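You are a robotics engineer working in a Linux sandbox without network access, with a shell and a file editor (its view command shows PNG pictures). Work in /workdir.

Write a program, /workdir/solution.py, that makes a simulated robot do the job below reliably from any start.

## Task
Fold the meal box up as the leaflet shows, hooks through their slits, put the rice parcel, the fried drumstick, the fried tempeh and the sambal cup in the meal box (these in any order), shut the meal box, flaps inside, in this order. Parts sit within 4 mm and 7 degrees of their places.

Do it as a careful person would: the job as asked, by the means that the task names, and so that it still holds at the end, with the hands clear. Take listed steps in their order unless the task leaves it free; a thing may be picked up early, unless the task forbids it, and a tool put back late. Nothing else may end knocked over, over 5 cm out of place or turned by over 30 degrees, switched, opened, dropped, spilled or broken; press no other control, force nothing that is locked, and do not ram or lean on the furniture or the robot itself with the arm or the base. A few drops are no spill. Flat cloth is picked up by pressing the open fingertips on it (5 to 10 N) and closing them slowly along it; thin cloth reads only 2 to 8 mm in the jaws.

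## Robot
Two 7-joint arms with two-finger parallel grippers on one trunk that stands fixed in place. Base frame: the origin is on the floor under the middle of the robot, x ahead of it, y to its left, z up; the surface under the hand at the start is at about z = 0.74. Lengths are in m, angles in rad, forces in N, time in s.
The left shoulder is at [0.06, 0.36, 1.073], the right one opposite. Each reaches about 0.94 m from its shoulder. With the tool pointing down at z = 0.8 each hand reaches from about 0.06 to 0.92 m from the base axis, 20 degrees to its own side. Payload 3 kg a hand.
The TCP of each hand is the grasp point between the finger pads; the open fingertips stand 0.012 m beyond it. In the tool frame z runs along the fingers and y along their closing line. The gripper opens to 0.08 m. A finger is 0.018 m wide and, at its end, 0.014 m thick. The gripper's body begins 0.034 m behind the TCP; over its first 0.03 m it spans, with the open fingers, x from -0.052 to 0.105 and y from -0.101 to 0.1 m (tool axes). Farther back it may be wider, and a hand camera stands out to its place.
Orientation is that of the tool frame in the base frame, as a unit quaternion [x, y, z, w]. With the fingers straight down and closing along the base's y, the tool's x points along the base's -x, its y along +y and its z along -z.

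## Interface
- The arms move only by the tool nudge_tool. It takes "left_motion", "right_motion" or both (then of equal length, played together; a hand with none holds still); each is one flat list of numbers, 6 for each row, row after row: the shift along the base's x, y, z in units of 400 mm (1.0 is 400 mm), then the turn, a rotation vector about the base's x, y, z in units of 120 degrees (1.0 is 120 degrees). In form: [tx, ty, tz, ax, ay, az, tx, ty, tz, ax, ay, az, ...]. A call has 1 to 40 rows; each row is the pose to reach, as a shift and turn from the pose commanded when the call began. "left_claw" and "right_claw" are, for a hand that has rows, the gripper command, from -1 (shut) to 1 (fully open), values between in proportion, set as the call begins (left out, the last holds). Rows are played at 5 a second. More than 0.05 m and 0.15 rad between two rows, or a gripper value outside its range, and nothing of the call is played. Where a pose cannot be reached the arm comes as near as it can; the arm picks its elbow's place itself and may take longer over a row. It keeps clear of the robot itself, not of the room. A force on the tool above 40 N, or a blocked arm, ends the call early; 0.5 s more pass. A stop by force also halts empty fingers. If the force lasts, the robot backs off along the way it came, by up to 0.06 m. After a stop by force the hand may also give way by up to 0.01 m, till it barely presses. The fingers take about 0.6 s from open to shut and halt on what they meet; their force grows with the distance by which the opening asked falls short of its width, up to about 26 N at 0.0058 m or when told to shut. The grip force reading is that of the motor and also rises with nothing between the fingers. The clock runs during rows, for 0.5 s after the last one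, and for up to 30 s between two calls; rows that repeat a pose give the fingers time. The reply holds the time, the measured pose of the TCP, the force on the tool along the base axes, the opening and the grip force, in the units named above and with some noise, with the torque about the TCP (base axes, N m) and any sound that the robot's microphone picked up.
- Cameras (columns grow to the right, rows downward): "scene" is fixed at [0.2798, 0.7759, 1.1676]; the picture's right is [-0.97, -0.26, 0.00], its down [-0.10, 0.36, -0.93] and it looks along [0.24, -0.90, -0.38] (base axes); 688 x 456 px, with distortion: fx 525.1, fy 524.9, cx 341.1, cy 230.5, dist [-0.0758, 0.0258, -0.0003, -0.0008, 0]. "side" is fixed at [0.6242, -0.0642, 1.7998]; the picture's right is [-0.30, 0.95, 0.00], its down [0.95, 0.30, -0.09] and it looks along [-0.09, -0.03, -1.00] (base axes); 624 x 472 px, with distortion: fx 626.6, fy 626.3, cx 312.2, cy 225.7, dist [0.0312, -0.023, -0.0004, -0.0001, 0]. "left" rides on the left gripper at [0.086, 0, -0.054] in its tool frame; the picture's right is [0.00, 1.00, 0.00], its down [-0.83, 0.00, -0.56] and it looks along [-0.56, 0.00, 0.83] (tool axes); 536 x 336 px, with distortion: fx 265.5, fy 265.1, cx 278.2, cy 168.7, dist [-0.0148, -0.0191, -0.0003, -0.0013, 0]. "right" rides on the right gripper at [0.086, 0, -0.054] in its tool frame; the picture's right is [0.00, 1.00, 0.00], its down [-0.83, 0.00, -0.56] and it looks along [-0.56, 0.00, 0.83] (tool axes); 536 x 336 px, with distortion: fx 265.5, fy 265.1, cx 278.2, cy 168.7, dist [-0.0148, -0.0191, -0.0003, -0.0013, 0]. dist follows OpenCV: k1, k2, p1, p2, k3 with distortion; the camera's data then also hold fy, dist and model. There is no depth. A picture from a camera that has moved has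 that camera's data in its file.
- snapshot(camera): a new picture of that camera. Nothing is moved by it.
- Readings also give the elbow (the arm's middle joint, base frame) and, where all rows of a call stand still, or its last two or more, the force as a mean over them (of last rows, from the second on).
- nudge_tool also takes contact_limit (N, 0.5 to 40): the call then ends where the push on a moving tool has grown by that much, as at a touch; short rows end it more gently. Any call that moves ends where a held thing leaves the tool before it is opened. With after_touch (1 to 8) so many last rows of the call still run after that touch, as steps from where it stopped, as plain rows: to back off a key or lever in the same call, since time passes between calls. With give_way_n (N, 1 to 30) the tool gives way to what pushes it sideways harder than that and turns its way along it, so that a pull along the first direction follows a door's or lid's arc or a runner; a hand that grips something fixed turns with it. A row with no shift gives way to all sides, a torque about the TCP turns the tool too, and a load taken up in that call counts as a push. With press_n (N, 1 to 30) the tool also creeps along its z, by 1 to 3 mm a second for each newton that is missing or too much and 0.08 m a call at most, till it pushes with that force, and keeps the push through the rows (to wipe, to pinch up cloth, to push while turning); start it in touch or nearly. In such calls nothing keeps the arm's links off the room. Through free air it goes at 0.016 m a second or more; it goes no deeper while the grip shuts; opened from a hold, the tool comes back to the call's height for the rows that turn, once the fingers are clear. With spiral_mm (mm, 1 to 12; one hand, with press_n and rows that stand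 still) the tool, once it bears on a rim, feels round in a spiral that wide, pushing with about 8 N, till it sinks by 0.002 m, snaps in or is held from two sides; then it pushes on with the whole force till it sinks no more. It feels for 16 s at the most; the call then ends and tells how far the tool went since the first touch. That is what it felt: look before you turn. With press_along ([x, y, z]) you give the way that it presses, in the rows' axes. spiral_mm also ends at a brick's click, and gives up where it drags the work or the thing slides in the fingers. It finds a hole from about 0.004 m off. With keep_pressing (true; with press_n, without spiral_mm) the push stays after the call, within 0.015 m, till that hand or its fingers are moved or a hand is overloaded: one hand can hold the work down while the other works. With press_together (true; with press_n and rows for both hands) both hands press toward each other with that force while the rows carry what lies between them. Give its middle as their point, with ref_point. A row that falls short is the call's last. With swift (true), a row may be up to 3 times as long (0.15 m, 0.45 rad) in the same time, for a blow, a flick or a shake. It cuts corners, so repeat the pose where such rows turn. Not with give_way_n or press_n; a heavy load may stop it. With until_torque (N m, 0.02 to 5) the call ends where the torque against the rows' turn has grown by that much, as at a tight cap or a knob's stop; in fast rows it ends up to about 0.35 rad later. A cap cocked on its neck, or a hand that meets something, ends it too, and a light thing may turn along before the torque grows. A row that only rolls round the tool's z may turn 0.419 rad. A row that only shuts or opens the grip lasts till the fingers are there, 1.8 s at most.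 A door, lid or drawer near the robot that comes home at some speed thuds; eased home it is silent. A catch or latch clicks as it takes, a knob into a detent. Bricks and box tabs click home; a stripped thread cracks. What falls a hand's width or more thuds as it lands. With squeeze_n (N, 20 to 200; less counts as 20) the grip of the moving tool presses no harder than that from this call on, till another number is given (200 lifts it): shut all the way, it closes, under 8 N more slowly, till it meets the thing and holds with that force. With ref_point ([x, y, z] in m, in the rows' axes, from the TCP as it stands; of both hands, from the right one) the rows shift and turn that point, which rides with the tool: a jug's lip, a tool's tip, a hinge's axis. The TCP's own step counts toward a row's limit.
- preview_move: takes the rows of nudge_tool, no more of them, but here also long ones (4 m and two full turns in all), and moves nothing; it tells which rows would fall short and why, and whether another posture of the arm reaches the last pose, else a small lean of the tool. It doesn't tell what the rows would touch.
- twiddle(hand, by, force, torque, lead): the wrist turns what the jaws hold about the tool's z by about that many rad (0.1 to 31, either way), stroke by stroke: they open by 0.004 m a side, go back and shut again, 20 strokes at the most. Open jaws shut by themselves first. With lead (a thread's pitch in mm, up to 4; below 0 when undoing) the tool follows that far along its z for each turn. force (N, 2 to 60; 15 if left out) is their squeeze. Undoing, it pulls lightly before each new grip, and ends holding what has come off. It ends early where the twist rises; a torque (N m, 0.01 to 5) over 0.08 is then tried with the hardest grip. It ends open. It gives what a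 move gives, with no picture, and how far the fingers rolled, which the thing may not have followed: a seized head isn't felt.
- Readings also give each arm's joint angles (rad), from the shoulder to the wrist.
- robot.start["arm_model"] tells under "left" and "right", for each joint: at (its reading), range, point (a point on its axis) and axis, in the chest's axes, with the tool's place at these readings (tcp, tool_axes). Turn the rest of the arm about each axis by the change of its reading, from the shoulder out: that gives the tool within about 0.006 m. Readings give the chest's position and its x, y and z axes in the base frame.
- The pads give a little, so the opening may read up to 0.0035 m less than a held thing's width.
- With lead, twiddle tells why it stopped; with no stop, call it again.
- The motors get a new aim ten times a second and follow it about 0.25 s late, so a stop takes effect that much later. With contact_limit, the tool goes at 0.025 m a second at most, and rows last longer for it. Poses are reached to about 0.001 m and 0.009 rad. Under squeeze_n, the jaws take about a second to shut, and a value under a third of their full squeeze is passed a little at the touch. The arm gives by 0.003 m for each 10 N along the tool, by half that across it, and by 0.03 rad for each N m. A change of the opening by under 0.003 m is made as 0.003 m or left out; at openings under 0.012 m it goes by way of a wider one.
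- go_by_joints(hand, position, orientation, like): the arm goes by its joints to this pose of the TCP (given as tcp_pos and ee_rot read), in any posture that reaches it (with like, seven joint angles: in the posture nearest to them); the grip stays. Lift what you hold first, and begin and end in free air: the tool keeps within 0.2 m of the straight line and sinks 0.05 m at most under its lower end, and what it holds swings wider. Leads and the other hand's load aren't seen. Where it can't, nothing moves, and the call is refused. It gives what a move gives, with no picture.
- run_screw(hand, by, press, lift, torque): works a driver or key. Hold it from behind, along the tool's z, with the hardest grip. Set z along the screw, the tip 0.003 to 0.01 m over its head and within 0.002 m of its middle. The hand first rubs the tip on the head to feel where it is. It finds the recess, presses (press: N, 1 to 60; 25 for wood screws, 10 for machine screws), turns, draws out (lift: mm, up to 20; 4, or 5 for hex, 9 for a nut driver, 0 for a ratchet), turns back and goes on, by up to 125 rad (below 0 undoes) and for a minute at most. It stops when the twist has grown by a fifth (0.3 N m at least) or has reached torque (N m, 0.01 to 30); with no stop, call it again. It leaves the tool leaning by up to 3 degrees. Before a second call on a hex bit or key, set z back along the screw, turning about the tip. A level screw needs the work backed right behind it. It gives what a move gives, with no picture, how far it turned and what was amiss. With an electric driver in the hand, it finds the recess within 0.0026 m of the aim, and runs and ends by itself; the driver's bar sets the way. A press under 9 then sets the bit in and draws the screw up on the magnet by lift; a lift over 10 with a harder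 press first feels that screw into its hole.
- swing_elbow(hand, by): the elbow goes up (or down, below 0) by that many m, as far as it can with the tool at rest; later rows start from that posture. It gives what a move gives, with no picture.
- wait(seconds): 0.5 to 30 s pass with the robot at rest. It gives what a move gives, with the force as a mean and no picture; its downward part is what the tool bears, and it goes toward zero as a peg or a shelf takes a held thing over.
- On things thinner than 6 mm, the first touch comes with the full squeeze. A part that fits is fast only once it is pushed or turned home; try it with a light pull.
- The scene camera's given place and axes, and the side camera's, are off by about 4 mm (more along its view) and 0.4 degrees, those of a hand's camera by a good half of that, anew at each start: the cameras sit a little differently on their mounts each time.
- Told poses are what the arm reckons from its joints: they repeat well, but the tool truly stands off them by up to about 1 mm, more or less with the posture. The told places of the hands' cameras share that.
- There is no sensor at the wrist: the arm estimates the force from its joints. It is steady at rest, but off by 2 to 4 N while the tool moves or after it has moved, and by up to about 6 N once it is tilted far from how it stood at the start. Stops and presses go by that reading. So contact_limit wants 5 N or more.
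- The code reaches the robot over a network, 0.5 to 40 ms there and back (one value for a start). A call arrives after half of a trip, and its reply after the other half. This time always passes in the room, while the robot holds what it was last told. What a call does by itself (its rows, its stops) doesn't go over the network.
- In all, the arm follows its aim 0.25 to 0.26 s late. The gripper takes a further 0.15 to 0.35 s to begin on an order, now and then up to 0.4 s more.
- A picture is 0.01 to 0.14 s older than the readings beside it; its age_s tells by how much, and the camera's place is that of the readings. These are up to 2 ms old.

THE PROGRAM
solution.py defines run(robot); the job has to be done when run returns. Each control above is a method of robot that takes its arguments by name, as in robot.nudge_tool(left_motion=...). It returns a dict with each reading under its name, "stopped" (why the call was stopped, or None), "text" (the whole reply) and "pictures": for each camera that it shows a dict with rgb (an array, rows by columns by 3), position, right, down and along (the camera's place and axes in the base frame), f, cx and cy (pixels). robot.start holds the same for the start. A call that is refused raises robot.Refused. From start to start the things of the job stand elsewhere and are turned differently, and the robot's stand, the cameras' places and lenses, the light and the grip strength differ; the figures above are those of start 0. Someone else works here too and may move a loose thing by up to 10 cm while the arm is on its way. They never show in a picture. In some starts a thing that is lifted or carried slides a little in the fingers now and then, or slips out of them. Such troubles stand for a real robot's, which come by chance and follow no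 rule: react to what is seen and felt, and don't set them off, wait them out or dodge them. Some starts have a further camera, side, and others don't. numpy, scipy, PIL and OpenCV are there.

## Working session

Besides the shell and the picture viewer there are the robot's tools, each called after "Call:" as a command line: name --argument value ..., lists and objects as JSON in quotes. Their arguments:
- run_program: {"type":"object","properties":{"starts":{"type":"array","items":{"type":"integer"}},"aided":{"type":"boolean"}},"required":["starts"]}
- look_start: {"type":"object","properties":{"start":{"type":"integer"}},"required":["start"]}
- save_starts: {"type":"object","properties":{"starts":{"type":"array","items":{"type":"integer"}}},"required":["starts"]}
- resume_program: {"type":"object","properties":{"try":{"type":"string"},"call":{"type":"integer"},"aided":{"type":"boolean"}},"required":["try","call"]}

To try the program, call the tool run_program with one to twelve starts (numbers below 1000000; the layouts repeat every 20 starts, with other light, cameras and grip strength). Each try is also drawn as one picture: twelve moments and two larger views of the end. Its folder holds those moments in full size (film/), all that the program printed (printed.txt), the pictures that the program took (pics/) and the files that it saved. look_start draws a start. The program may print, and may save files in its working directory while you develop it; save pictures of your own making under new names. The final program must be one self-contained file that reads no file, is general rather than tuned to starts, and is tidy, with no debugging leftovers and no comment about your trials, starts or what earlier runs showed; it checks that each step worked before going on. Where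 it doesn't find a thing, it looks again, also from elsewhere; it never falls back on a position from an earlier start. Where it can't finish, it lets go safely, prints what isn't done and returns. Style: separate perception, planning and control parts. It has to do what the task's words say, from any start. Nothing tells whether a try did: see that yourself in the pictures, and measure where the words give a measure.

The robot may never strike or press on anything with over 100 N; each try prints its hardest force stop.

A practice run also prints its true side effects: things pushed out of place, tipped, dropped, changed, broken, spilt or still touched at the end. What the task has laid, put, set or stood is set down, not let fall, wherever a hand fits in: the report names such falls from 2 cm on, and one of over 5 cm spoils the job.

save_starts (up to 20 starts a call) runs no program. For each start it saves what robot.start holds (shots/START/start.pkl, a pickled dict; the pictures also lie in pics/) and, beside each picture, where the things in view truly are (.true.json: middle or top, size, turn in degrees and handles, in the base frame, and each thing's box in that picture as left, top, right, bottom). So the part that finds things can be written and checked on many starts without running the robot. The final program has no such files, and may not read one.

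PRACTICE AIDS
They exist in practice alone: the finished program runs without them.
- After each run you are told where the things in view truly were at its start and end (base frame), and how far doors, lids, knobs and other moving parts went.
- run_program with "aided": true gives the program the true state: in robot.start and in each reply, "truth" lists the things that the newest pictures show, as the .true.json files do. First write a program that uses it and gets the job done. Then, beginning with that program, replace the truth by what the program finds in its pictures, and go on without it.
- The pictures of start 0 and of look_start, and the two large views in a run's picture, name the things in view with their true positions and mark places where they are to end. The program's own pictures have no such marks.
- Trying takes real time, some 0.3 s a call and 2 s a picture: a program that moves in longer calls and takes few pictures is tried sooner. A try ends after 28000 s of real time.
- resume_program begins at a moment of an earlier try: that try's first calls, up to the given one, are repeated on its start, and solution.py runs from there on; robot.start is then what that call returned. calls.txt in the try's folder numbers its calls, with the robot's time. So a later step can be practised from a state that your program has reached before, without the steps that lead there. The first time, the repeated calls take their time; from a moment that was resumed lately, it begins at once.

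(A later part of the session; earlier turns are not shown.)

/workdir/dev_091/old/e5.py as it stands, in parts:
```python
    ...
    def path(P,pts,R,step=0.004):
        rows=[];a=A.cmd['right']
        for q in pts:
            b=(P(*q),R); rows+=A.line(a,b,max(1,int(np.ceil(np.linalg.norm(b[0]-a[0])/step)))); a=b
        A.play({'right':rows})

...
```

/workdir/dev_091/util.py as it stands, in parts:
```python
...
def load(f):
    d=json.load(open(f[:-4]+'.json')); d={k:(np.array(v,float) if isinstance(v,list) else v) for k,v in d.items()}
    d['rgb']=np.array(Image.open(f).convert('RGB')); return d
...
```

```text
truly, parts that move: meal box front left hook turns from 90 (shut) to 0 (open) degrees: 0 at the start, -0.2 to 172 on the way, 89.9 at the end; meal box front left corner tab turns from 90 (shut) to 0 (open) degrees: 0 at the start, -0.2 to 90.5 on the way, 89.1 at the end; meal box left wall turns from 90 (shut) to 0 (open) degrees: 0 at the start, 0 to 167.1 on the way, 89.6 at the end; meal box front wall turns from 90 (shut) to 0 (open) degrees: -0 at the start, -0 to 90.5 on the way, 89.1 at the end; meal box back left hook turns from 90 (shut) to 0 (open) degrees: 0 at the start, -0.2 to 172 on the way, 89.9 at the end; meal box back left corner tab turns from 90 (shut) to 0 (open) degrees: 0 at the start, -0.1 to 124.4 on the way, 89.5 at the end; meal box right wall turns from 90 (shut) to 0 (open) degrees: 0 at the start, 0 to 168.8 on the way, 89.9 at the end; meal box back right hook turns from 90 (shut) to 0 (open) degrees: 0 at the start, -0.1 to 172 on the way, 90.3 at the end
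Setback in carrying the sambal cup: the box is not to be seen
Setback in trying to shut the lid with its flaps inside: an arm fell short of its pose
Setback in trying to shut the lid with its flaps inside: an arm fell short of its pose
Setback in trying to shut the lid with its flaps inside: an arm fell short of its pose
Setback in trying to shut the lid with its flaps inside: an arm fell short of its pose
Not done: shut the lid with its flaps inside

start 323: the program ran to its end; ended at 898 s after 544 calls; force stops 1, the hardest at 40 N; side effects: none; picture: runs/091_start323/film.png
truly, at the start (base frame, m): meal box middle [0.523, 0.017, 0.741], turned 129.0 degrees; rice parcel middle [0.604, -0.37, 0.76], turned 109.0 degrees; meal box inside top [0.523, 0.017, 0.741], turned 129.0 degrees; fried drumstick middle [0.521, 0.34, 0.759], turned 165.0 degrees; fried tempeh middle [0.538, 0.43, 0.753], turned 151.0 degrees; sambal cup middle [0.692, -0.333, 0.757], turned 113.0 degrees; meal box front right hook middle [0.497, 0.17, 0.741], turned to 0.0 degrees (shut 90.0, open 0.0); meal box front right corner tab middle [0.521, 0.156, 0.741], turned to 0.0 degrees (shut 90.0, open 0.0); yellow tray middle [0.517, 0.369, 0.746], turned 157.0 degrees; meal box right wall middle [0.449, 0.108, 0.741], turned to 0.0 degrees (shut 90.0, open 0.0); meal box front wall middle [0.59, 0.072, 0.741], turned to -0.0 degrees (shut 90.0, open 0.0); pink tray middle [0.641, -0.354, 0.746], turned 113.0 degrees; meal box back right hook middle [0.378, 0.074, 0.741], turned to 0.0 degrees (shut 90.0, open 0.0); meal box back left hook middle [0.548, -0.136, 0.741], turned to 0.0 degrees (shut 90.0, open 0.0); meal box back right corner tab middle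 [0.388, 0.048, 0.741], turned to 0.0 degrees (shut 90.0, open 0.0); meal box back left corner tab middle [0.525, -0.121, 0.741], turned to 0.0 degrees (shut 90.0, open 0.0)
truly, at the end (base frame, m): meal box middle [0.461, 0.006, 0.741], turned -92.0 degrees; rice parcel middle [0.473, -0.039, 0.757], turned 89.0 degrees; meal box inside top [0.461, 0.006, 0.741], turned -92.0 degrees; sambal cup middle [0.436, 0.001, 0.754], turned 91.0 degrees; meal box left lid wing middle [0.466, 0.091, 0.788], turned to 91.2 degrees (shut 90.0, open 0.0); meal box right lid wing middle [0.461, -0.079, 0.788], turned to 91.7 degrees (shut 90.0, open 0.0); meal box left wall middle [0.464, 0.094, 0.77], turned to 89.6 degrees (shut 90.0, open 0.0); meal box right wall middle [0.458, -0.082, 0.77], turned to 89.6 degrees (shut 90.0, open 0.0); meal box back right corner tab middle [0.498, -0.085, 0.768], turned to 89.6 degrees (shut 90.0, open 0.0); meal box back left corner tab middle [0.504, 0.095, 0.768], turned to 89.7 degrees (shut 90.0, open 0.0); meal box front left corner tab middle [0.424, 0.098, 0.768], turned to 89.5 degrees (shut 90.0, open 0.0); meal box front right corner tab middle [0.418, -0.083, 0.768], turned to 89.6 degrees (shut 90.0, open 0.0); meal box back right hook middle [0.477, -0.08, 0.76], turned to 89.8 degrees (shut 90.0, open 0.0); meal box back left hook middle [0.482, 0.091, 0.76], turned to 89.8 degrees (shut 90.0, open 0.0); meal box front left hook middle [0.445, 0.092, 0.759], turned to 89.8 degrees (shut 90.0, open 0.0); meal box front right hook middle [0.44, -0.079, 0.759], turned to 89.8 degrees (shut 90.0, open 0.0)
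truly, parts that move: meal box front right hook turns from 90 (shut) to 0 (open) degrees: 0 at the start, -0.1 to 172 on the way, 89.8 at the end; meal box front right corner tab turns from 90 (shut) to 0 (open) degrees: 0 at the start, -0.1 to 90.7 on the way, 89.6 at the end; meal box right wall turns from 90 (shut) to 0 (open) degrees: 0 at the start, 0 to 168.7 on the way, 89.6 at the end; meal box front wall turns from 90 (shut) to 0 (open) degrees: -0 at the start, -0 to 90.5 on the way, 89.5 at the end; meal box back right hook turns from 90 (shut) to 0 (open) degrees: 0 at the start, -0.2 to 172 on the way, 89.8 at the end; meal box back left hook turns from 90 (shut) to 0 (open) degrees: 0 at the start, -0.2 to 172 on the way, 89.8 at the end; meal box back right corner tab turns from 90 (shut) to 0 (open) degrees: 0 at the start, -0.1 to 123.5 on the way, 89.6 at the end; meal box back left corner tab turns from 90 (shut) to 0 (open) degrees: 0 at the start, -0.2 to 126.2 on the way, 89.7 at the end
Setback in trying to slide the blank to the table's edge: a move was stopped in row 33 (left hand): the force on the tool passed its limit at 40 N (the readings are from after the stop); the commanded pose is now the measured one
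Setback in trying to hook in the four corners: the box has slid in the fingers
The meal box is folded, filled and shut.

start 329: the program ran to its end; ended at 824 s after 502 calls; force stops 0; side effects: none; picture: runs/091_start329/film.png
truly, at the start (base frame, m): meal box middle [0.482, -0.117, 0.741], turned 46.0 degrees; rice parcel middle [0.585, -0.518, 0.76], turned -169.0 degrees; meal box inside top [0.482, -0.117, 0.741], turned 46.0 degrees; fried drumstick middle [0.442, 0.351, 0.759], turned 15.0 degrees; fried tempeh middle [0.473, 0.265, 0.753], turned 1.0 degrees; sambal cup middle [0.56, -0.427, 0.757], turned -165.0 degrees; meal box back right hook middle [0.522, 0.033, 0.741], turned to 0.0 degrees (shut 90.0, open 0.0); meal box back right corner tab middle [0.497, 0.021, 0.741], turned to 0.0 degrees (shut 90.0, open 0.0); meal box right wall middle [0.564, -0.033, 0.741], turned to 0.0 degrees (shut 90.0, open 0.0); meal box right lid wing middle [0.425, 0.072, 0.741], turned to 0.0 degrees (shut 90.0, open 0.0); meal box front left corner tab middle [0.467, -0.254, 0.741], turned to 0.0 degrees (shut 90.0, open 0.0); meal box front left hook middle [0.442, -0.267, 0.741], turned to 0.0 degrees (shut 90.0, open 0.0); meal box front right hook middle [0.631, -0.074, 0.741], turned to 0.0 degrees (shut 90.0, open 0.0); meal box left wall middle [0.4, -0.201, 0.741], turned to 0.0 degrees (shut 90.0, open 0.0); meal box front right corner tab middle [0.619, -0.099, 0.741], turned to 0.0 degrees (shut 90.0, open 0.0); meal box back wall middle [0.42, -0.056, 0.741], turned to -0.0 degrees (shut 90.0, open 0.0)
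truly, at the end (base frame, m): meal box middle [0.453, 0.004, 0.741], turned -91.0 degrees; rice parcel middle [0.465, -0.043, 0.757], turned -89.0 degrees; meal box inside top [0.453, 0.004, 0.741], turned -91.0 degrees; fried drumstick middle [0.458, 0.057, 0.756], turned 73.0 degrees; sambal cup middle [0.427, 0.0, 0.754], turned -177.0 degrees; meal box right lid wing middle [0.455, -0.081, 0.789], turned to 92.1 degrees (shut 90.0, open 0.0); meal box left lid wing middle [0.456, 0.089, 0.789], turned to 93.1 degrees (shut 90.0, open 0.0); meal box right wall middle [0.452, -0.084, 0.77], turned to 89.7 degrees (shut 90.0, open 0.0); meal box left wall middle [0.454, 0.093, 0.77], turned to 89.6 degrees (shut 90.0, open 0.0); meal box back right corner tab middle [0.492, -0.086, 0.768], turned to 89.6 degrees (shut 90.0, open 0.0); meal box back left corner tab middle [0.494, 0.094, 0.768], turned to 89.7 degrees (shut 90.0, open 0.0); meal box front left corner tab middle [0.414, 0.095, 0.768], turned to 89.6 degrees (shut 90.0, open 0.0); meal box front right corner tab middle [0.412, -0.086, 0.768], turned to 89.9 degrees (shut 90.0, open 0.0); meal box lid middle [0.455, 0.004, 0.799], turned to 90.9 degrees (shut 90.0, open 0.0); meal box tuck flap middle [0.397, 0.005, 0.786], turned to 86.4 degrees (shut 90.0, open 0.0); meal box back wall middle [0.512, 0.004, 0.769], turned to 88.7 degrees (shut 90.0, open 0.0)
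truly, parts that move: meal box back right hook turns from 90 (shut) to 0 (open) degrees: 0 at the start, -0.2 to 172 on the way, 89.8 at the end; meal box back right corner tab turns from 90 (shut) to 0 (open) degrees: 0 at the start, -0.2 to 123.6 on the way, 89.6 at the end; meal box right wall turns from 90 (shut) to 0 (open) degrees: 0 at the start, 0 to 168.2 on the way, 89.7 at the end; meal box right lid wing turns from 90 (shut) to 0 (open) degrees: 0 at the start, -0.2 to 172 on the way, 92.1 at the end; meal box front left corner tab turns from 90 (shut) to 0 (open) degrees: 0 at the start, -0.2 to 90.7 on the way, 89.6 at the end; meal box front left hook turns from 90 (shut) to 0 (open) degrees: 0 at the start, -0.1 to 172 on the way, 89.8 at the end; meal box front right hook turns from 90 (shut) to 0 (open) degrees: 0 at the start, -0.1 to 172 on the way, 89.8 at the end; meal box left wall turns from 90 (shut) to 0 (open) degrees: 0 at the start, 0 to 168.8 on the way, 89.6 at the end
The meal box is folded, filled and shut.

start 332: the program ran to its end; ended at 834 s after 505 calls; force stops 0; side effects: none; picture: runs/091_start332/film.png
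truly, at the start (base frame, m): meal box middle [0.687, 0.057, 0.741], turned 103.0 degrees; rice parcel middle [0.524, -0.214, 0.76], turned 4.0 degrees; meal box inside top [0.687, 0.057, 0.741], turned 103.0 degrees; fried drumstick middle [0.688, 0.405, 0.759], turned -34.0 degrees; fried tempeh middle [0.643, 0.325, 0.753], turned -48.0 degrees; sambal cup middle [0.537, -0.308, 0.757], turned 8.0 degrees; meal box back left hook middle [0.642, -0.092, 0.741], turned to 0.0 degrees (shut 90.0, open 0.0); pink tray middle [0.529, -0.254, 0.746], turned 8.0 degrees; meal box back left corner tab middle [0.627, -0.068, 0.741], turned to 0.0 degrees (shut 90.0, open 0.0); meal box left lid wing middle [0.539, -0.075, 0.741], turned to 0.0 degrees (shut 90.0, open 0.0); meal box left wall middle [0.712, -0.058, 0.741], turned to 0.0 degrees (shut 90.0, open 0.0); meal box back right hook middle [0.583, 0.172, 0.741], turned to 0.0 degrees (shut 90.0, open 0.0); meal box back right corner tab middle [0.579, 0.144, 0.741], turned to 0.0 degrees (shut 90.0, open 0.0); meal box right lid wing middle [0.497, 0.112, 0.741], turned to 0.0 degrees (shut 90.0, open 0.0); meal box right wall middle [0.661, 0.171, 0.741], turned to 0.0 degrees (shut 90.0, open 0.0); meal box lid middle [0.518, 0.019, 0.741], turned to -0.0 degrees (shut 90.0, open 0.0)
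truly, at the end (base frame, m): meal box middle [0.555, 0.058, 0.741], turned -90.0 degrees; rice parcel middle [0.572, 0.009, 0.757], turned -91.0 degrees; meal box inside top [0.555, 0.058, 0.741], turned -90.0 degrees; sambal cup middle [0.526, 0.051, 0.754], turned -16.0 degrees; meal box left lid wing middle [0.558, 0.143, 0.787], turned to 92.4 degrees (shut 90.0, open 0.0); meal box right lid wing middle [0.557, -0.028, 0.787], turned to 92.9 degrees (shut 90.0, open 0.0); meal box left wall middle [0.555, 0.146, 0.77], turned to 89.6 degrees (shut 90.0, open 0.0); meal box right wall middle [0.554, -0.031, 0.77], turned to 89.8 degrees (shut 90.0, open 0.0); meal box back right corner tab middle [0.595, -0.033, 0.768], turned to 89.7 degrees (shut 90.0, open 0.0); meal box back left corner tab middle [0.595, 0.148, 0.768], turned to 89.7 degrees (shut 90.0, open 0.0); meal box front left corner tab middle [0.515, 0.148, 0.768], turned to 89.6 degrees (shut 90.0, open 0.0); meal box front right corner tab middle [0.515, -0.033, 0.768], turned to 89.6 degrees (shut 90.0, open 0.0); meal box back left hook middle [0.574, 0.143, 0.76], turned to 89.6 degrees (shut 90.0, open 0.0); meal box back right hook middle [0.573, -0.028, 0.76], turned to 90.1 degrees (shut 90.0, open 0.0); meal box front left hook middle [0.537, 0.143, 0.759], turned to 89.6 degrees (shut 90.0, open 0.0); meal box front right hook middle [0.536, -0.028, 0.759], turned to 90.1 degrees (shut 90.0, open 0.0)
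truly, parts that move: meal box back left hook turns from 90 (shut) to 0 (open) degrees: 0 at the start, -0.2 to 172 on the way, 89.6 at the end; meal box back left corner tab turns from 90 (shut) to 0 (open) degrees: 0 at the start, -0.2 to 125.3 on the way, 89.7 at the end; meal box left lid wing turns from 90 (shut) to 0 (open) degrees: 0 at the start, -3.1 to 172 on the way, 92.4 at the end; meal box left wall turns from 90 (shut) to 0 (open) degrees: 0 at the start, 0 to 168.8 on the way, 89.6 at the end; meal box back right hook turns from 90 (shut) to 0 (open) degrees: 0 at the start, -0.1 to 172 on the way, 90.1 at the end; meal box back right corner tab turns from 90 (shut) to 0 (open) degrees: 0 at the start, -0.2 to 123.7 on the way, 89.7 at the end; meal box right lid wing turns from 90 (shut) to 0 (open) degrees: 0 at the start, -1.7 to 172 on the way, 92.9 at the end; meal box right wall turns from 90 (shut) to 0 (open) degrees: 0 at the start, 0 to 168.6 on the way, 89.8 at the end
The meal box is folded, filled and shut.

start 333: the program ran to its end; ended at 871 s after 516 calls; force stops 0; side effects: none; picture: runs/091_start333/film.png
truly, at the start (base frame, m): meal box middle [0.528, -0.153, 0.741], turned -51.0 degrees; rice parcel middle [0.61, -0.501, 0.76], turned -70.0 degrees; meal box inside top [0.528, -0.153, 0.741], turned -51.0 degrees; fried drumstick middle [0.555, 0.211, 0.759], turned 8.0 degrees; fried tempeh middle [0.574, 0.122, 0.753], turned -6.0 degrees; sambal cup middle [0.523, -0.539, 0.757], turned -66.0 degrees; meal box front right hook middle [0.554, -0.306, 0.741], turned to 0.0 degrees (shut 90.0, open 0.0); meal box front right corner tab middle [0.53, -0.292, 0.741], turned to 0.0 degrees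 (shut 90.0, open 0.0); meal box back left hook middle [0.501, 0.0, 0.741], turned to 0.0 degrees (shut 90.0, open 0.0); meal box back left corner tab middle [0.525, -0.015, 0.741], turned to 0.0 degrees (shut 90.0, open 0.0); meal box left lid wing middle [0.601, 0.03, 0.741], turned to 0.0 degrees (shut 90.0, open 0.0); meal box right wall middle [0.602, -0.244, 0.741], turned to 0.0 degrees (shut 90.0, open 0.0); meal box left wall middle [0.454, -0.062, 0.741], turned to 0.0 degrees (shut 90.0, open 0.0); meal box front wall middle [0.461, -0.208, 0.741], turned to -0.0 degrees (shut 90.0, open 0.0); pink tray middle [0.573, -0.517, 0.746], turned -66.0 degrees; yellow tray middle [0.569, 0.187, 0.746], turned 0.0 degrees
truly, at the end (base frame, m): meal box middle [0.497, -0.115, 0.741], turned -89.0 degrees; rice parcel middle [0.51, -0.163, 0.757], turned -87.0 degrees; meal box inside top [0.497, -0.115, 0.741], turned -89.0 degrees; fried drumstick middle [0.498, -0.065, 0.756], turned 73.0 degrees; fried tempeh middle [0.521, -0.116, 0.75], turned -1.0 degrees; sambal cup middle [0.464, -0.122, 0.754], turned -71.0 degrees; meal box right lid wing middle [0.5, -0.201, 0.789], turned to 93.0 degrees (shut 90.0, open 0.0); meal box left lid wing middle [0.497, -0.03, 0.789], turned to 92.6 degrees (shut 90.0, open 0.0); meal box right wall middle [0.498, -0.204, 0.77], turned to 89.6 degrees (shut 90.0, open 0.0); meal box left wall middle [0.495, -0.027, 0.77], turned to 89.6 degrees (shut 90.0, open 0.0); meal box back right corner tab middle [0.538, -0.205, 0.768], turned to 89.6 degrees (shut 90.0, open 0.0); meal box back left corner tab middle [0.535, -0.024, 0.768], turned to 89.6 degrees (shut 90.0, open 0.0); meal box front right corner tab middle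 [0.459, -0.206, 0.768], turned to 89.6 degrees (shut 90.0, open 0.0); meal box front left corner tab middle [0.456, -0.026, 0.768], turned to 89.6 degrees (shut 90.0, open 0.0); meal box back right hook middle [0.517, -0.2, 0.759], turned to 89.8 degrees (shut 90.0, open 0.0); meal box back left hook middle [0.514, -0.03, 0.759], turned to 90.3 degrees (shut 90.0, open 0.0)
truly, parts that move: meal box front right hook turns from 90 (shut) to 0 (open) degrees: 0 at the start, -0.3 to 172 on the way, 89.8 at the end; meal box front right corner tab turns from 90 (shut) to 0 (open) degrees: 0 at the start, -0.2 to 90.6 on the way, 89.6 at the end; meal box back left hook turns from 90 (shut) to 0 (open) degrees: 0 at the start, -0.2 to 172 on the way, 90.3 at the end; meal box back left corner tab turns from 90 (shut) to 0 (open) degrees: 0 at the start, -0.2 to 124 on the way, 89.6 at the end; meal box left lid wing turns from 90 (shut) to 0 (open) degrees: 0 at the start, -0.3 to 172 on the way, 92.6 at the end; meal box right wall turns from 90 (shut) to 0 (open) degrees: 0 at the start, 0 to 167.5 on the way, 89.6 at the end; meal box left wall turns from 90 (shut) to 0 (open) degrees: 0 at the start, 0 to 167.8 on the way, 89.6 at the end; meal box front wall turns from 90 (shut) to 0 (open) degrees: -0 at the start, -0 to 90.5 on the way, 89.6 at the end
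The meal box is folded, filled and shut.

start 335: the program ran to its end; ended at 923 s after 554 calls; force stops 0; side effects: none; picture: runs/091_start335/film.png
truly, at the start (base frame, m): meal box middle [0.553, -0.203, 0.741], turned -106.0 degrees; rice parcel middle [0.658, -0.466, 0.76], turned 67.0 degrees; meal box inside top [0.553, -0.203, 0.741], turned -106.0 degrees; fried drumstick middle [0.722, 0.155, 0.759], turned -38.0 degrees; fried tempeh middle [0.671, 0.078, 0.753], turned -52.0 degrees; sambal cup middle [0.748, -0.497, 0.757], turned 71.0 degrees; meal box front left hook middle [0.519, -0.052, 0.741], turned to 0.0 degrees (shut 90.0, open 0.0); meal box right wall middle [0.52, -0.316, 0.741], turned to 0.0 degrees (shut 90.0, open 0.0); meal box front right hook middle [0.442, -0.311, 0.741], turned to 0.0 degrees (shut 90.0, open 0.0); meal box back right hook middle [0.588, -0.354, 0.741], turned to 0.0 degrees (shut 90.0, open 0.0); meal box front left corner tab middle [0.502, -0.075, 0.741], turned to 0.0 degrees (shut 90.0, open 0.0); meal box front right corner tab middle [0.441, -0.283, 0.741], turned to 0.0 degrees (shut 90.0, open 0.0); meal box back right corner tab middle [0.604, -0.332, 0.741], turned to 0.0 degrees (shut 90.0, open 0.0); meal box left wall middle [0.587, -0.091, 0.741], turned to 0.0 degrees (shut 90.0, open 0.0); pink tray middle [0.696, -0.479, 0.746], turned 71.0 degrees; yellow tray middle [0.714, 0.127, 0.746], turned -46.0 degrees
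truly, at the end (base frame, m): meal box middle [0.557, -0.15, 0.741], turned -89.0 degrees; rice parcel middle [0.569, -0.195, 0.757], turned 96.0 degrees; meal box inside top [0.557, -0.15, 0.741], turned -89.0 degrees; fried drumstick middle [0.558, -0.1, 0.756], turned 72.0 degrees; fried tempeh middle [0.582, -0.149, 0.75], turned 1.0 degrees; sambal cup middle [0.529, -0.155, 0.754], turned 59.0 degrees; meal box right lid wing middle [0.561, -0.236, 0.789], turned to 93.5 degrees (shut 90.0, open 0.0); meal box left lid wing middle [0.558, -0.065, 0.789], turned to 92.4 degrees (shut 90.0, open 0.0); meal box right wall middle [0.559, -0.239, 0.77], turned to 89.6 degrees (shut 90.0, open 0.0); meal box left wall middle [0.556, -0.062, 0.77], turned to 89.6 degrees (shut 90.0, open 0.0); meal box back right corner tab middle [0.599, -0.24, 0.768], turned to 89.6 degrees (shut 90.0, open 0.0); meal box front right corner tab middle [0.519, -0.241, 0.768], turned to 89.6 degrees (shut 90.0, open 0.0); meal box back left corner tab middle [0.596, -0.06, 0.768], turned to 89.7 degrees (shut 90.0, open 0.0); meal box front left corner tab middle [0.516, -0.061, 0.768], turned to 89.6 degrees (shut 90.0, open 0.0); meal box back right hook middle [0.577, -0.236, 0.759], turned to 89.8 degrees (shut 90.0, open 0.0); meal box front right hook middle [0.54, -0.236, 0.759], turned to 89.8 degrees (shut 90.0, open 0.0)
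truly, parts that move: meal box front left hook turns from 90 (shut) to 0 (open) degrees: 0 at the start, -0.2 to 172 on the way, 90.4 at the end; meal box right wall turns from 90 (shut) to 0 (open) degrees: 0 at the start, 0 to 167.8 on the way, 89.6 at the end; meal box front right hook turns from 90 (shut) to 0 (open) degrees: 0 at the start, -0.2 to 172 on the way, 89.8 at the end; meal box back right hook turns from 90 (shut) to 0 (open) degrees: 0 at the start, -0.2 to 172 on the way, 89.8 at the end; meal box front left corner tab turns from 90 (shut) to 0 (open) degrees: 0 at the start, -0.2 to 90.7 on the way, 89.6 at the end; meal box front right corner tab turns from 90 (shut) to 0 (open) degrees: 0 at the start, -0.2 to 90.6 on the way, 89.6 at the end; meal box back right corner tab turns from 90 (shut) to 0 (open) degrees: 0 at the start, -0.2 to 122.2 on the way, 89.6 at the end; meal box left wall turns from 90 (shut) to 0 (open) degrees: 0 at the start, -0.1 to 168.9 on the way, 89.6 at the end
Setback in trying to hook in the four corners: an arm fell short of its pose
The meal box is folded, filled and shut.

start 336: the program ran to its end; ended at 862 s after 518 calls; force stops 0; side effects: none; picture: runs/091_start336/film.png
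truly, at the start (base frame, m): meal box middle [0.519, -0.145, 0.741], turned 163.0 degrees; rice parcel middle [0.68, -0.445, 0.76], turned -94.0 degrees; meal box inside top [0.519, -0.145, 0.742], turned 163.0 degrees; fried drumstick middle [0.57, 0.191, 0.759], turned 127.0 degrees; fried tempeh middle [0.639, 0.252, 0.753], turned 113.0 degrees; sambal cup middle [0.585, -0.445, 0.758], turned -90.0 degrees; yellow tray middle [0.584, 0.216, 0.746], turned 119.0 degrees; meal box right lid wing middle [0.378, -0.284, 0.741], turned to 0.0 degrees (shut 90.0, open 0.0); meal box tuck flap middle [0.45, -0.379, 0.741], turned to 0.0 degrees (shut 90.0, open 0.0); meal box lid middle [0.47, -0.311, 0.741], turned to -0.0 degrees (shut 90.0, open 0.0); meal box back right corner tab middle [0.39, -0.196, 0.741], turned to 0.0 degrees (shut 90.0, open 0.0); meal box back wall middle [0.494, -0.229, 0.741], turned to -0.0 degrees (shut 90.0, open 0.0); meal box back right hook middle [0.368, -0.18, 0.741], turned to 0.0 degrees (shut 90.0, open 0.0); meal box left lid wing middle [0.561, -0.338, 0.741], turned to -0.0 degrees (shut 90.0, open 0.0); meal box front wall middle [0.544, -0.062, 0.741], turned to -0.0 degrees (shut 90.0, open 0.0); meal box back left corner tab middle [0.599, -0.258, 0.741], turned to 0.0 degrees (shut 90.0, open 0.0)
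truly, at the end (base frame, m): meal box middle [0.505, -0.086, 0.741], turned -89.0 degrees; rice parcel middle [0.521, -0.135, 0.757], turned -88.0 degrees; meal box inside top [0.505, -0.086, 0.741], turned -89.0 degrees; fried drumstick middle [0.504, -0.033, 0.756], turned 76.0 degrees; fried tempeh middle [0.53, -0.086, 0.75], turned -179.0 degrees; sambal cup middle [0.473, -0.089, 0.754], turned -102.0 degrees; meal box left lid wing middle [0.506, -0.001, 0.788], turned to 92.6 degrees (shut 90.0, open 0.0); meal box right lid wing middle [0.509, -0.171, 0.788], turned to 92.5 degrees (shut 90.0, open 0.0); meal box left wall middle [0.504, 0.003, 0.77], turned to 89.7 degrees (shut 90.0, open 0.0); meal box right wall middle [0.507, -0.174, 0.77], turned to 89.6 degrees (shut 90.0, open 0.0); meal box back left corner tab middle [0.543, 0.005, 0.768], turned to 89.7 degrees (shut 90.0, open 0.0); meal box front left corner tab middle [0.464, 0.004, 0.768], turned to 89.6 degrees (shut 90.0, open 0.0); meal box back right corner tab middle [0.547, -0.175, 0.768], turned to 89.7 degrees (shut 90.0, open 0.0); meal box front right corner tab middle [0.467, -0.177, 0.768], turned to 89.6 degrees (shut 90.0, open 0.0); meal box back left hook middle [0.522, 0.0, 0.759], turned to 89.7 degrees (shut 90.0, open 0.0); meal box front left hook middle [0.485, -0.001, 0.759], turned to 90.6 degrees (shut 90.0, open 0.0)
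truly, parts that move: meal box right lid wing turns from 90 (shut) to 0 (open) degrees: 0 at the start, 0 to 172 on the way, 92.5 at the end; meal box tuck flap turns from 90 (shut) to 0 (open) degrees: 0 at the start, -0.5 to 110.1 on the way, 86.6 at the end; meal box lid turns from 90 (shut) to 0 (open) degrees: -0 at the start, -3.3 to 91.4 on the way, 91.4 at the end; meal box back right corner tab turns from 90 (shut) to 0 (open) degrees: 0 at the start, -0.1 to 124.7 on the way, 89.7 at the end; meal box back wall turns from 90 (shut) to 0 (open) degrees: -0 at the start, -0 to 90.6 on the way, 89.4 at the end; meal box back right hook turns from 90 (shut) to 0 (open) degrees: 0 at the start, -0.1 to 172 on the way, 90.3 at the end; meal box left lid wing turns from 90 (shut) to 0 (open) degrees: -0 at the start, -0.5 to 172 on the way, 92.6 at the end; meal box front wall turns from 90 (shut) to 0 (open) degrees: -0 at the start, -0 to 90.5 on the way, 89.6 at the end
The meal box is folded, filled and shut.

start 337: the program ran to its end; ended at 841 s after 501 calls; force stops 0; side effects: none; picture: runs/091_start337/film.png
truly, at the start (base frame, m): meal box middle [0.619, -0.055, 0.741], turned -1.0 degrees; rice parcel middle [0.709, -0.363, 0.76], turned -121.0 degrees; meal box inside top [0.619, -0.055, 0.741], turned -1.0 degrees; fried drumstick middle [0.665, 0.415, 0.759], turned -153.0 degrees; fried tempeh middle [0.617, 0.493, 0.753], turned -167.0 degrees; sambal cup middle [0.625, -0.319, 0.757], turned -117.0 degrees; meal box tuck flap middle [0.624, 0.189, 0.741], turned to 0.0 degrees (shut 90.0, open 0.0); meal box lid middle [0.623, 0.118, 0.741], turned to -0.0 degrees (shut 90.0, open 0.0); meal box front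 left corner tab middle [0.509, -0.138, 0.741], turned to 0.0 degrees (shut 90.0, open 0.0); meal box front left hook middle [0.483, -0.129, 0.741], turned to 0.0 degrees (shut 90.0, open 0.0); yellow tray middle [0.643, 0.433, 0.746], turned -161.0 degrees; meal box left lid wing middle [0.527, 0.12, 0.741], turned to 0.0 degrees (shut 90.0, open 0.0); meal box left wall middle [0.502, -0.053, 0.741], turned to 0.0 degrees (shut 90.0, open 0.0); meal box front wall middle [0.617, -0.142, 0.741], turned to -0.0 degrees (shut 90.0, open 0.0); meal box right lid wing middle [0.718, 0.116, 0.741], turned to 0.0 degrees (shut 90.0, open 0.0); meal box back left hook middle [0.486, 0.024, 0.741], turned to 0.0 degrees (shut 90.0, open 0.0)
truly, at the end (base frame, m): meal box middle [0.558, -0.005, 0.741], turned -88.0 degrees; rice parcel middle [0.578, -0.056, 0.757], turned -89.0 degrees; meal box inside top [0.558, -0.005, 0.741], turned -88.0 degrees; fried drumstick middle [0.56, 0.047, 0.756], turned 77.0 degrees; fried tempeh middle [0.588, -0.006, 0.75], turned -178.0 degrees; sambal cup middle [0.531, -0.016, 0.754], turned -135.0 degrees; meal box left lid wing middle [0.557, 0.081, 0.788], turned to 92.4 degrees (shut 90.0, open 0.0); meal box right lid wing middle [0.564, -0.09, 0.788], turned to 93.1 degrees (shut 90.0, open 0.0); meal box right wall middle [0.562, -0.093, 0.77], turned to 89.6 degrees (shut 90.0, open 0.0); meal box left wall middle [0.554, 0.084, 0.77], turned to 89.6 degrees (shut 90.0, open 0.0); meal box back left corner tab middle [0.594, 0.087, 0.768], turned to 89.5 degrees (shut 90.0, open 0.0); meal box back right corner tab middle [0.602, -0.093, 0.768], turned to 89.7 degrees (shut 90.0, open 0.0); meal box front right corner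 tab middle [0.522, -0.097, 0.768], turned to 89.6 degrees (shut 90.0, open 0.0); meal box front left corner tab middle [0.514, 0.084, 0.768], turned to 89.8 degrees (shut 90.0, open 0.0); meal box back left hook middle [0.573, 0.081, 0.759], turned to 90.1 degrees (shut 90.0, open 0.0); meal box back right hook middle [0.58, -0.089, 0.759], turned to 85.6 degrees (shut 90.0, open 0.0)
truly, parts that move: meal box tuck flap turns from 90 (shut) to 0 (open) degrees: 0 at the start, -0.5 to 106.6 on the way, 85.7 at the end; meal box lid turns from 90 (shut) to 0 (open) degrees: -0 at the start, -2 to 91.5 on the way, 91.5 at the end; meal box front left corner tab turns from 90 (shut) to 0 (open) degrees: 0 at the start, -0.2 to 90.6 on the way, 89.8 at the end; meal box front left hook turns from 90 (shut) to 0 (open) degrees: 0 at the start, -0.1 to 172 on the way, 89.5 at the end; meal box left lid wing turns from 90 (shut) to 0 (open) degrees: 0 at the start, -1.2 to 172 on the way, 92.4 at the end; meal box left wall turns from 90 (shut) to 0 (open) degrees: 0 at the start, 0 to 168.1 on the way, 89.6 at the end; meal box front wall turns from 90 (shut) to 0 (open) degrees: -0 at the start, -0 to 90.5 on the way, 89.2 at the end; meal box right lid wing turns from 90 (shut) to 0 (open) degrees: 0 at the start, 0 to 172 on the way, 93.1 at the end
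The meal box is folded, filled and shut.

start 338: the program ran to its end; ended at 888 s after 532 calls; force stops 0; side effects: none; picture: runs/091_start338/film.png
truly, at the start (base frame, m): meal box middle [0.575, 0.042, 0.741], turned -175.0 degrees; rice parcel middle [0.651, -0.338, 0.76], turned -12.0 degrees; meal box inside top [0.575, 0.042, 0.741], turned -175.0 degrees; fried drumstick middle [0.789, 0.307, 0.759], turned -7.0 degrees; fried tempeh middle [0.785, 0.215, 0.753], turned -21.0 degrees; sambal cup middle [0.637, -0.432, 0.757], turned -8.0 degrees; meal box front wall middle [0.568, 0.128, 0.741], turned to -0.0 degrees (shut 90.0, open 0.0); meal box front right corner tab middle [0.459, 0.117, 0.741], turned to 0.0 degrees (shut 90.0, open 0.0); meal box tuck flap middle [0.597, -0.201, 0.741], turned to 0.0 degrees (shut 90.0, open 0.0); meal box front right hook middle [0.434, 0.106, 0.741], turned to 0.0 degrees (shut 90.0, open 0.0); meal box front left corner tab middle [0.676, 0.137, 0.741], turned to 0.0 degrees (shut 90.0, open 0.0); meal box lid middle [0.591, -0.131, 0.741], turned to -0.0 degrees (shut 90.0, open 0.0); meal box front left hook middle [0.703, 0.13, 0.741], turned to 0.0 degrees (shut 90.0, open 0.0); meal box right wall middle [0.458, 0.032, 0.741], turned to 0.0 degrees (shut 90.0, open 0.0); meal box left lid wing middle [0.686, -0.122, 0.741], turned to 0.0 degrees (shut 90.0, open 0.0); pink tray middle [0.645, -0.378, 0.746], turned -8.0 degrees
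truly, at the end (base frame, m): meal box middle [0.506, -0.001, 0.741], turned -87.0 degrees; rice parcel middle [0.526, -0.05, 0.757], turned -84.0 degrees; meal box inside top [0.506, -0.001, 0.741], turned -87.0 degrees; fried drumstick middle [0.502, 0.05, 0.756], turned 83.0 degrees; fried tempeh middle [0.533, -0.001, 0.75], turned 3.0 degrees; sambal cup middle [0.478, -0.012, 0.754], turned -30.0 degrees; meal box right lid wing middle [0.513, -0.086, 0.789], turned to 93.1 degrees (shut 90.0, open 0.0); meal box left lid wing middle [0.503, 0.084, 0.789], turned to 93.2 degrees (shut 90.0, open 0.0); meal box right wall middle [0.511, -0.09, 0.77], turned to 89.6 degrees (shut 90.0, open 0.0); meal box left wall middle [0.501, 0.087, 0.77], turned to 89.6 degrees (shut 90.0, open 0.0); meal box back right corner tab middle [0.551, -0.089, 0.768], turned to 89.6 degrees (shut 90.0, open 0.0); meal box back left corner tab middle [0.541, 0.091, 0.768], turned to 89.7 degrees (shut 90.0, open 0.0); meal box front right corner tab middle [0.472, -0.094, 0.768], turned to 89.6 degrees (shut 90.0, open 0.0); meal box front left corner tab middle [0.461, 0.086, 0.768], turned to 89.7 degrees (shut 90.0, open 0.0); meal box back right hook middle [0.53, -0.086, 0.759], turned to 89.7 degrees (shut 90.0, open 0.0); meal box back left hook middle [0.519, 0.085, 0.759], turned to 89.9 degrees (shut 90.0, open 0.0)
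truly, parts that move: meal box front wall turns from 90 (shut) to 0 (open) degrees: -0 at the start, -0 to 90.5 on the way, 89.3 at the end; meal box front right corner tab turns from 90 (shut) to 0 (open) degrees: 0 at the start, -0.2 to 90.6 on the way, 89.6 at the end; meal box tuck flap turns from 90 (shut) to 0 (open) degrees: 0 at the start, -0.7 to 106.7 on the way, 87.4 at the end; meal box front right hook turns from 90 (shut) to 0 (open) degrees: 0 at the start, -0.1 to 172 on the way, 89.6 at the end; meal box front left corner tab turns from 90 (shut) to 0 (open) degrees: 0 at the start, -0.2 to 90.7 on the way, 89.7 at the end; meal box lid turns from 90 (shut) to 0 (open) degrees: -0 at the start, -1.7 to 90 on the way, 90 at the end; meal box front left hook turns from 90 (shut) to 0 (open) degrees: 0 at the start, -0.2 to 172 on the way, 89.7 at the end; meal box right wall turns from 90 (shut) to 0 (open) degrees: 0 at the start, 0 to 167.9 on the way, 89.6 at the end
The meal box is folded, filled and shut.

start 339: the program ran to its end; ended at 932 s after 548 calls; force stops 0; side effects: none; picture: runs/091_start339/film.png
truly, at the start (base frame, m): meal box middle [0.587, 0.01, 0.741], turned -104.0 degrees; rice parcel middle [0.615, -0.447, 0.76], turned -138.0 degrees; meal box inside top [0.587, 0.01, 0.741], turned -104.0 degrees; fried drumstick middle [0.546, 0.283, 0.759], turned 61.0 degrees; fried tempeh middle [0.63, 0.246, 0.753], turned 47.0 degrees; sambal cup middle [0.547, -0.381, 0.757], turned -134.0 degrees; pink tray middle [0.587, -0.419, 0.746], turned -134.0 degrees; yellow tray middle [0.575, 0.281, 0.746], turned 53.0 degrees; meal box front left hook middle [0.546, 0.16, 0.741], turned to 0.0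 degrees (shut 90.0, open 0.0); meal box left wall middle [0.615, 0.124, 0.741], turned to 0.0 degrees (shut 90.0, open 0.0); meal box front left corner tab middle [0.53, 0.136, 0.741], turned to 0.0 degrees (shut 90.0, open 0.0); meal box back left hook middle [0.694, 0.123, 0.741], turned to 0.0 degrees (shut 90.0, open 0.0); meal box back right hook middle [0.628, -0.14, 0.741], turned to 0.0 degrees (shut 90.0, open 0.0); meal box back left corner tab middle [0.696, 0.095, 0.741], turned to 0.0 degrees (shut 90.0, open 0.0); meal box right wall middle [0.559, -0.104, 0.741], turned to 0.0 degrees (shut 90.0, open 0.0); meal box back right corner tab middle [0.643, -0.116, 0.741], turned to 0.0 degrees (shut 90.0, open 0.0)
truly, at the end (base frame, m): meal box middle [0.511, -0.018, 0.741], turned -90.0 degrees; meal box inside top [0.511, -0.018, 0.741], turned -90.0 degrees; fried drumstick middle [0.517, 0.032, 0.756], turned 69.0 degrees; fried tempeh middle [0.538, -0.017, 0.75], turned 0.0 degrees; sambal cup middle [0.481, -0.024, 0.754], turned -156.0 degrees; meal box right lid wing middle [0.513, -0.103, 0.788], turned to 92.7 degrees (shut 90.0, open 0.0); meal box left lid wing middle [0.513, 0.068, 0.788], turned to 92.7 degrees (shut 90.0, open 0.0); meal box right wall middle [0.511, -0.106, 0.77], turned to 89.6 degrees (shut 90.0, open 0.0); meal box left wall middle [0.511, 0.071, 0.77], turned to 89.6 degrees (shut 90.0, open 0.0); meal box back right corner tab middle [0.551, -0.108, 0.768], turned to 89.6 degrees (shut 90.0, open 0.0); meal box back left corner tab middle [0.55, 0.073, 0.768], turned to 89.7 degrees (shut 90.0, open 0.0); meal box front right corner tab middle [0.471, -0.108, 0.768], turned to 89.6 degrees (shut 90.0, open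 0.0); meal box front left corner tab middle [0.471, 0.072, 0.768], turned to 89.6 degrees (shut 90.0, open 0.0); meal box back right hook middle [0.53, -0.103, 0.759], turned to 89.8 degrees (shut 90.0, open 0.0); meal box front right hook middle [0.493, -0.103, 0.759], turned to 89.6 degrees (shut 90.0, open 0.0); meal box back left hook middle [0.529, 0.068, 0.759], turned to 90.2 degrees (shut 90.0, open 0.0)
truly, parts that move: meal box front left hook turns from 90 (shut) to 0 (open) degrees: 0 at the start, -0.2 to 172 on the way, 89.7 at the end; meal box left wall turns from 90 (shut) to 0 (open) degrees: 0 at the start, 0 to 168.7 on the way, 89.6 at the end; meal box front left corner tab turns from 90 (shut) to 0 (open) degrees: 0 at the start, -0.2 to 90.7 on the way, 89.6 at the end; meal box back left hook turns from 90 (shut) to 0 (open) degrees: 0 at the start, -0.1 to 172 on the way, 90.2 at the end; meal box back right hook turns from 90 (shut) to 0 (open) degrees: 0 at the start, -0.2 to 172 on the way, 89.8 at the end; meal box back left corner tab turns from 90 (shut) to 0 (open) degrees: 0 at the start, -0.2 to 126 on the way, 89.7 at the end; meal box right wall turns from 90 (shut) to 0 (open) degrees: 0 at the start, 0 to 168.4 on the way, 89.6 at the end; meal box back right corner tab turns from 90 (shut) to 0 (open) degrees: 0 at the start, -0.1 to 123.8 on the way, 89.6 at the end
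The meal box is folded, filled and shut.
```

```bash
cd /workdir && grep -n "def packing_place" -A10 dev/plan.py && grep -n "def roomiest" -A16 dev/plan.py && grep -n "def backing_pose" -A6 dev/plan.py && ls runs/091_start322/pics | tail -120 | tr '\n' ' '
```

```text
123:def packing_place(table, frame):
124-    """The lid is away from the robot, with room for a hand between it and the leaflet."""
125-    return flat_pose(table.edge + 100, frame.p[1], TABLE, -90)
126-
127-
128-def holding_pose(hand, y):
129-    """The open fingers pressed on the floor of the blank."""
130-    return Pose((55 * hand, y, TIP - 7), hand_axes(outward(hand), 4))
131-
132-
133-def plan_slide(table, box, goal):
102:def roomiest(table, outline, yaw, near, inset=70):
103-    """The place close to near at which an outline, turned by yaw, keeps clear of the other things."""
104-    xs, ys = np.meshgrid(table.edge + np.arange(inset, 131, 5), np.arange(-250, 251, 5))
105-    places = np.column_stack([xs.ravel(), ys.ravel()])
106-    crowding = np.maximum(20 - table.room_at(places[:, None] + outline @ turn("z", yaw)[:2, :2].T), 0)
107-    cost = np.sum(crowding ** 2, axis=1) + np.sum((places - near) ** 2, axis=1) / 100
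108-    return flat_pose(*places[cost.argmin()], TABLE, yaw)
109-
110-
111-def folding_place(table):
112-    """The lid hangs over the table's edge but the hooks do not, and the fingers have room round the blank."""
113-    outline = vec(*[(share * np.interp(y, (-145, -95, -15), (140, 170, 175)), y)
114-                    for share in steps(-1, 1, 0.25) for y in steps(-145, 100, 16)])
115-    return roomiest(table, outline, 90, (table.edge + np.clip(520 - table.edge, 115, 130), 0), inset=100)
116-
117-
118-def tipping_place(table, frame):
328:def backing_pose(side, clear):
329-    """The open fingers behind the back wall."""
330-    return pushing((25 * side, 58 + clear, 46), -90, -32)
331-
332-
333-def tucking_pose(side, gap, lid, y, z, height=0):
334-    """The fingers so far apart: the front one's pad at (y, z), so high above its tip, and the rear one on the lid."""
470_left.json 470_left.png 471_right.json 471_right.png 475_left.json 475_left.png 476_right.json 476_right.png 481_right.json 481_right.png 484_right.json 484_right.png 487_right.json 487_right.png 490_right.json 490_right.png 496_left.json 496_left.png 503_right.json 503_right.png 504_left.json 504_left.png 508_left.json 508_left.png 509_right.json 509_right.png 513_right.json 513_right.png 516_right.json 516_right.png 522_left.json 522_left.png 530_right.json 530_right.png 531_left.json 531_left.png 534_left.json 534_left.png 535_right.json 535_right.png 549_left.json 549_left.png 550_right.json 550_right.png 553_left.json 553_left.png 554_right.json 554_right.png 569_left.json 569_left.png 570_right.json 570_right.png 573_left.json 573_left.png 574_right.json 574_right.png 585_left.json 585_left.png 586_right.json 586_right.png 593_left.json 593_left.png 594_right.json 594_right.png 609_left.json 609_left.png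 610_right.json 610_right.png 613_left.json 613_left.png 614_right.json 614_right.png 625_left.json 625_left.png 626_right.json 626_right.png 629_left.json 629_left.png 630_right.json 630_right.png 640_left.json 640_left.png 641_right.json 641_right.png 647_left.json 647_left.png 648_right.json 648_right.png 666_left.json 666_left.png 667_right.json 667_right.png 672_left.json 672_left.png 673_right.json 673_right.png 691_left.json 691_left.png 692_right.json 692_right.png 697_left.json 697_left.png 698_right.json 698_right.png 715_left.json 715_left.png 716_right.json 716_right.png 722_left.json 722_left.png 723_right.json 723_right.png 740_left.json 740_left.png 741_right.json 741_right.png 746_left.json 746_left.png 747_right.json 747_right.png 
```

View /workdir/runs/091_start322/film.png

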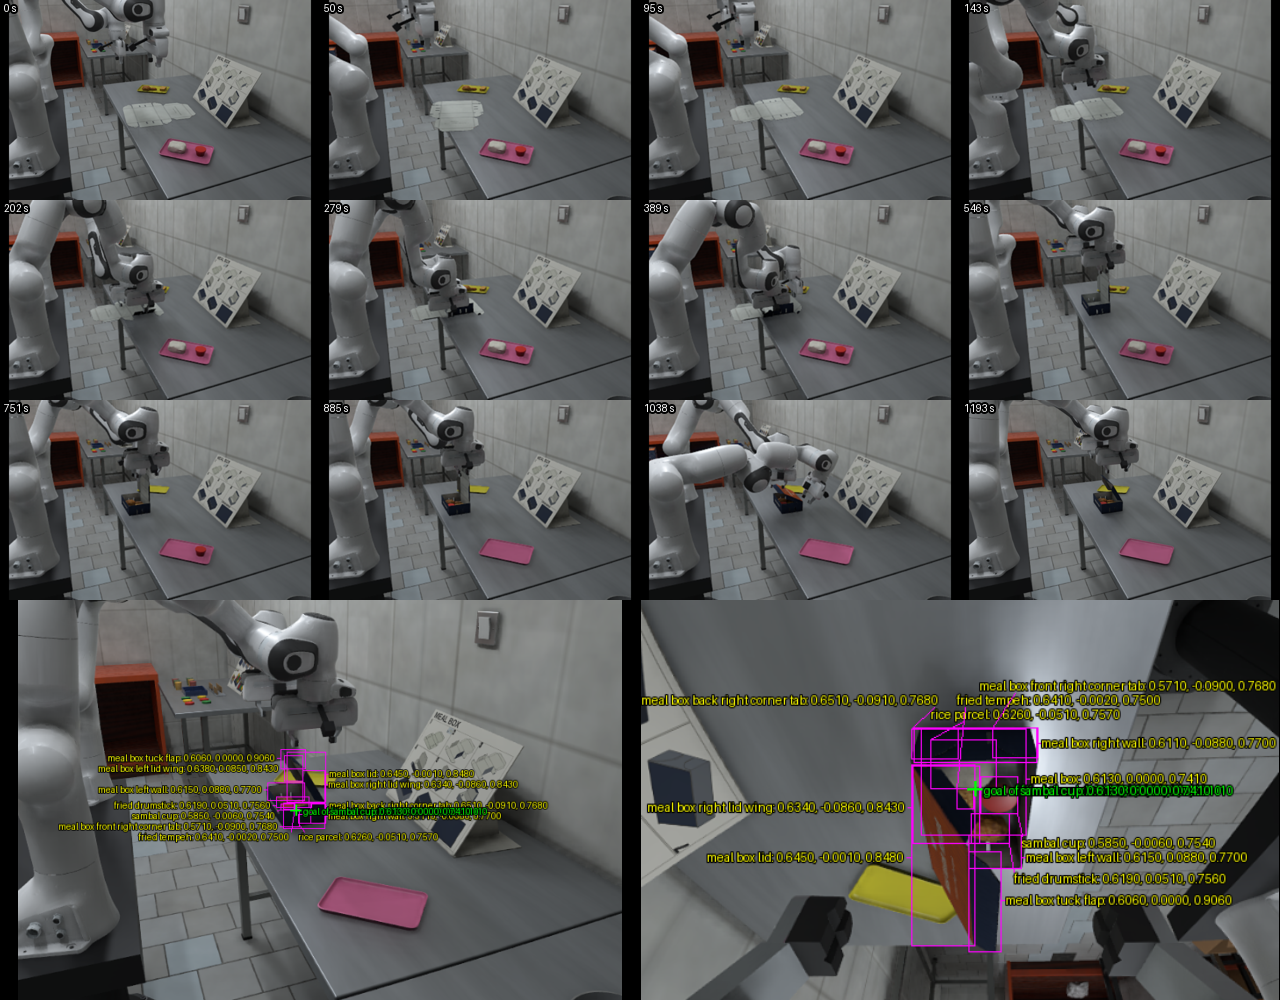

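```bash
cd /workdir && python3 - <<'EOF'
import json,glob,os
fs=sorted(glob.glob('runs/091_start322/pics/*.json'))
for f in fs:
    n=int(os.path.basename(f)[:3])
    if n>=470 and n<700:
        d=json.load(open(f)); print(os.path.basename(f)[:-5],[round(1000*x) for x in d['position']],end='; ')
print()
EOF
grep -n snapshot runs/091_start322/calls.txt | awk -F'[: ]' '$2>425{printf "%s@%s ",$2,$3}' | cut -c1-1100
```

```text
470_left [477, 4, 995]; 471_right [538, -318, 1039]; 475_left [348, 310, 1214]; 476_right [350, -310, 1215]; 481_right [563, -539, 972]; 484_right [566, -533, 882]; 487_right [553, -507, 972]; 490_right [552, -507, 882]; 496_left [553, 321, 1038]; 503_right [483, 4, 996]; 504_left [553, 321, 1038]; 508_left [348, 310, 1214]; 509_right [350, -311, 1215]; 513_right [549, -510, 972]; 516_right [552, -506, 882]; 522_left [551, 321, 1039]; 530_right [481, 2, 996]; 531_left [551, 321, 1038]; 534_left [546, 267, 1039]; 535_right [536, -261, 1039]; 549_left [544, 266, 1118]; 550_right [539, -262, 1119]; 553_left [543, 266, 1038]; 554_right [538, -262, 1039]; 569_left [543, 266, 1118]; 570_right [539, -263, 1119]; 573_left [547, 266, 1038]; 574_right [537, -262, 1039]; 585_left [547, 266, 1118]; 586_right [539, -262, 1119]; 593_left [562, 265, 1038]; 594_right [550, -263, 1039]; 609_left [561, 268, 1038]; 610_right [550, -262, 1040]; 613_left [561, 269, 1038]; 614_right [550, -260, 1040]; 625_left [561, 269, 1118]; 626_right [550, -260, 1119]; 629_left [595, 266, 1039]; 630_right [578, -263, 1040]; 640_left [593, 266, 1119]; 641_right [583, -263, 1119]; 647_left [616, 264, 1039]; 648_right [605, -265, 1040]; 666_left [263, 310, 1214]; 667_right [266, -310, 1215]; 672_left [625, 261, 1038]; 673_right [604, -267, 1039]; 691_left [264, 310, 1215]; 692_right [266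, -310, 1214]; 697_left [625, 261, 1038]; 698_right [604, -266, 1039]; 
427@760.6 428@760.6 433@771.5 436@774.7 439@777.4 442@780.6 448@789.9 454@803.1 455@803.1 459@814.4 460@814.4 464@823.7 467@826.9 473@836.0 480@847.1 481@847.1 484@856.5 485@856.6 499@877.2 500@877.2 503@880.7 504@880.7 518@901.3 519@901.4 522@904.2 523@904.3 534@921.7 535@921.7 541@934.4 542@934.5 557@967.9 558@968.0 561@972.2 562@972.3 572@990.1 573@990.2 576@993.9 577@993.9 587@1011.3 588@1011.4 594@1024.2 595@1024.2 612@1056.3 613@1056.3 618@1067.5 619@1067.6 636@1098.1 637@1098.1 642@1109.3 643@1109.3 660@1139.9 661@1139.9 666@1151.2 667@1151.2 684@1181.0 685@1181.0 690@1192.9 691@1193.0 
```

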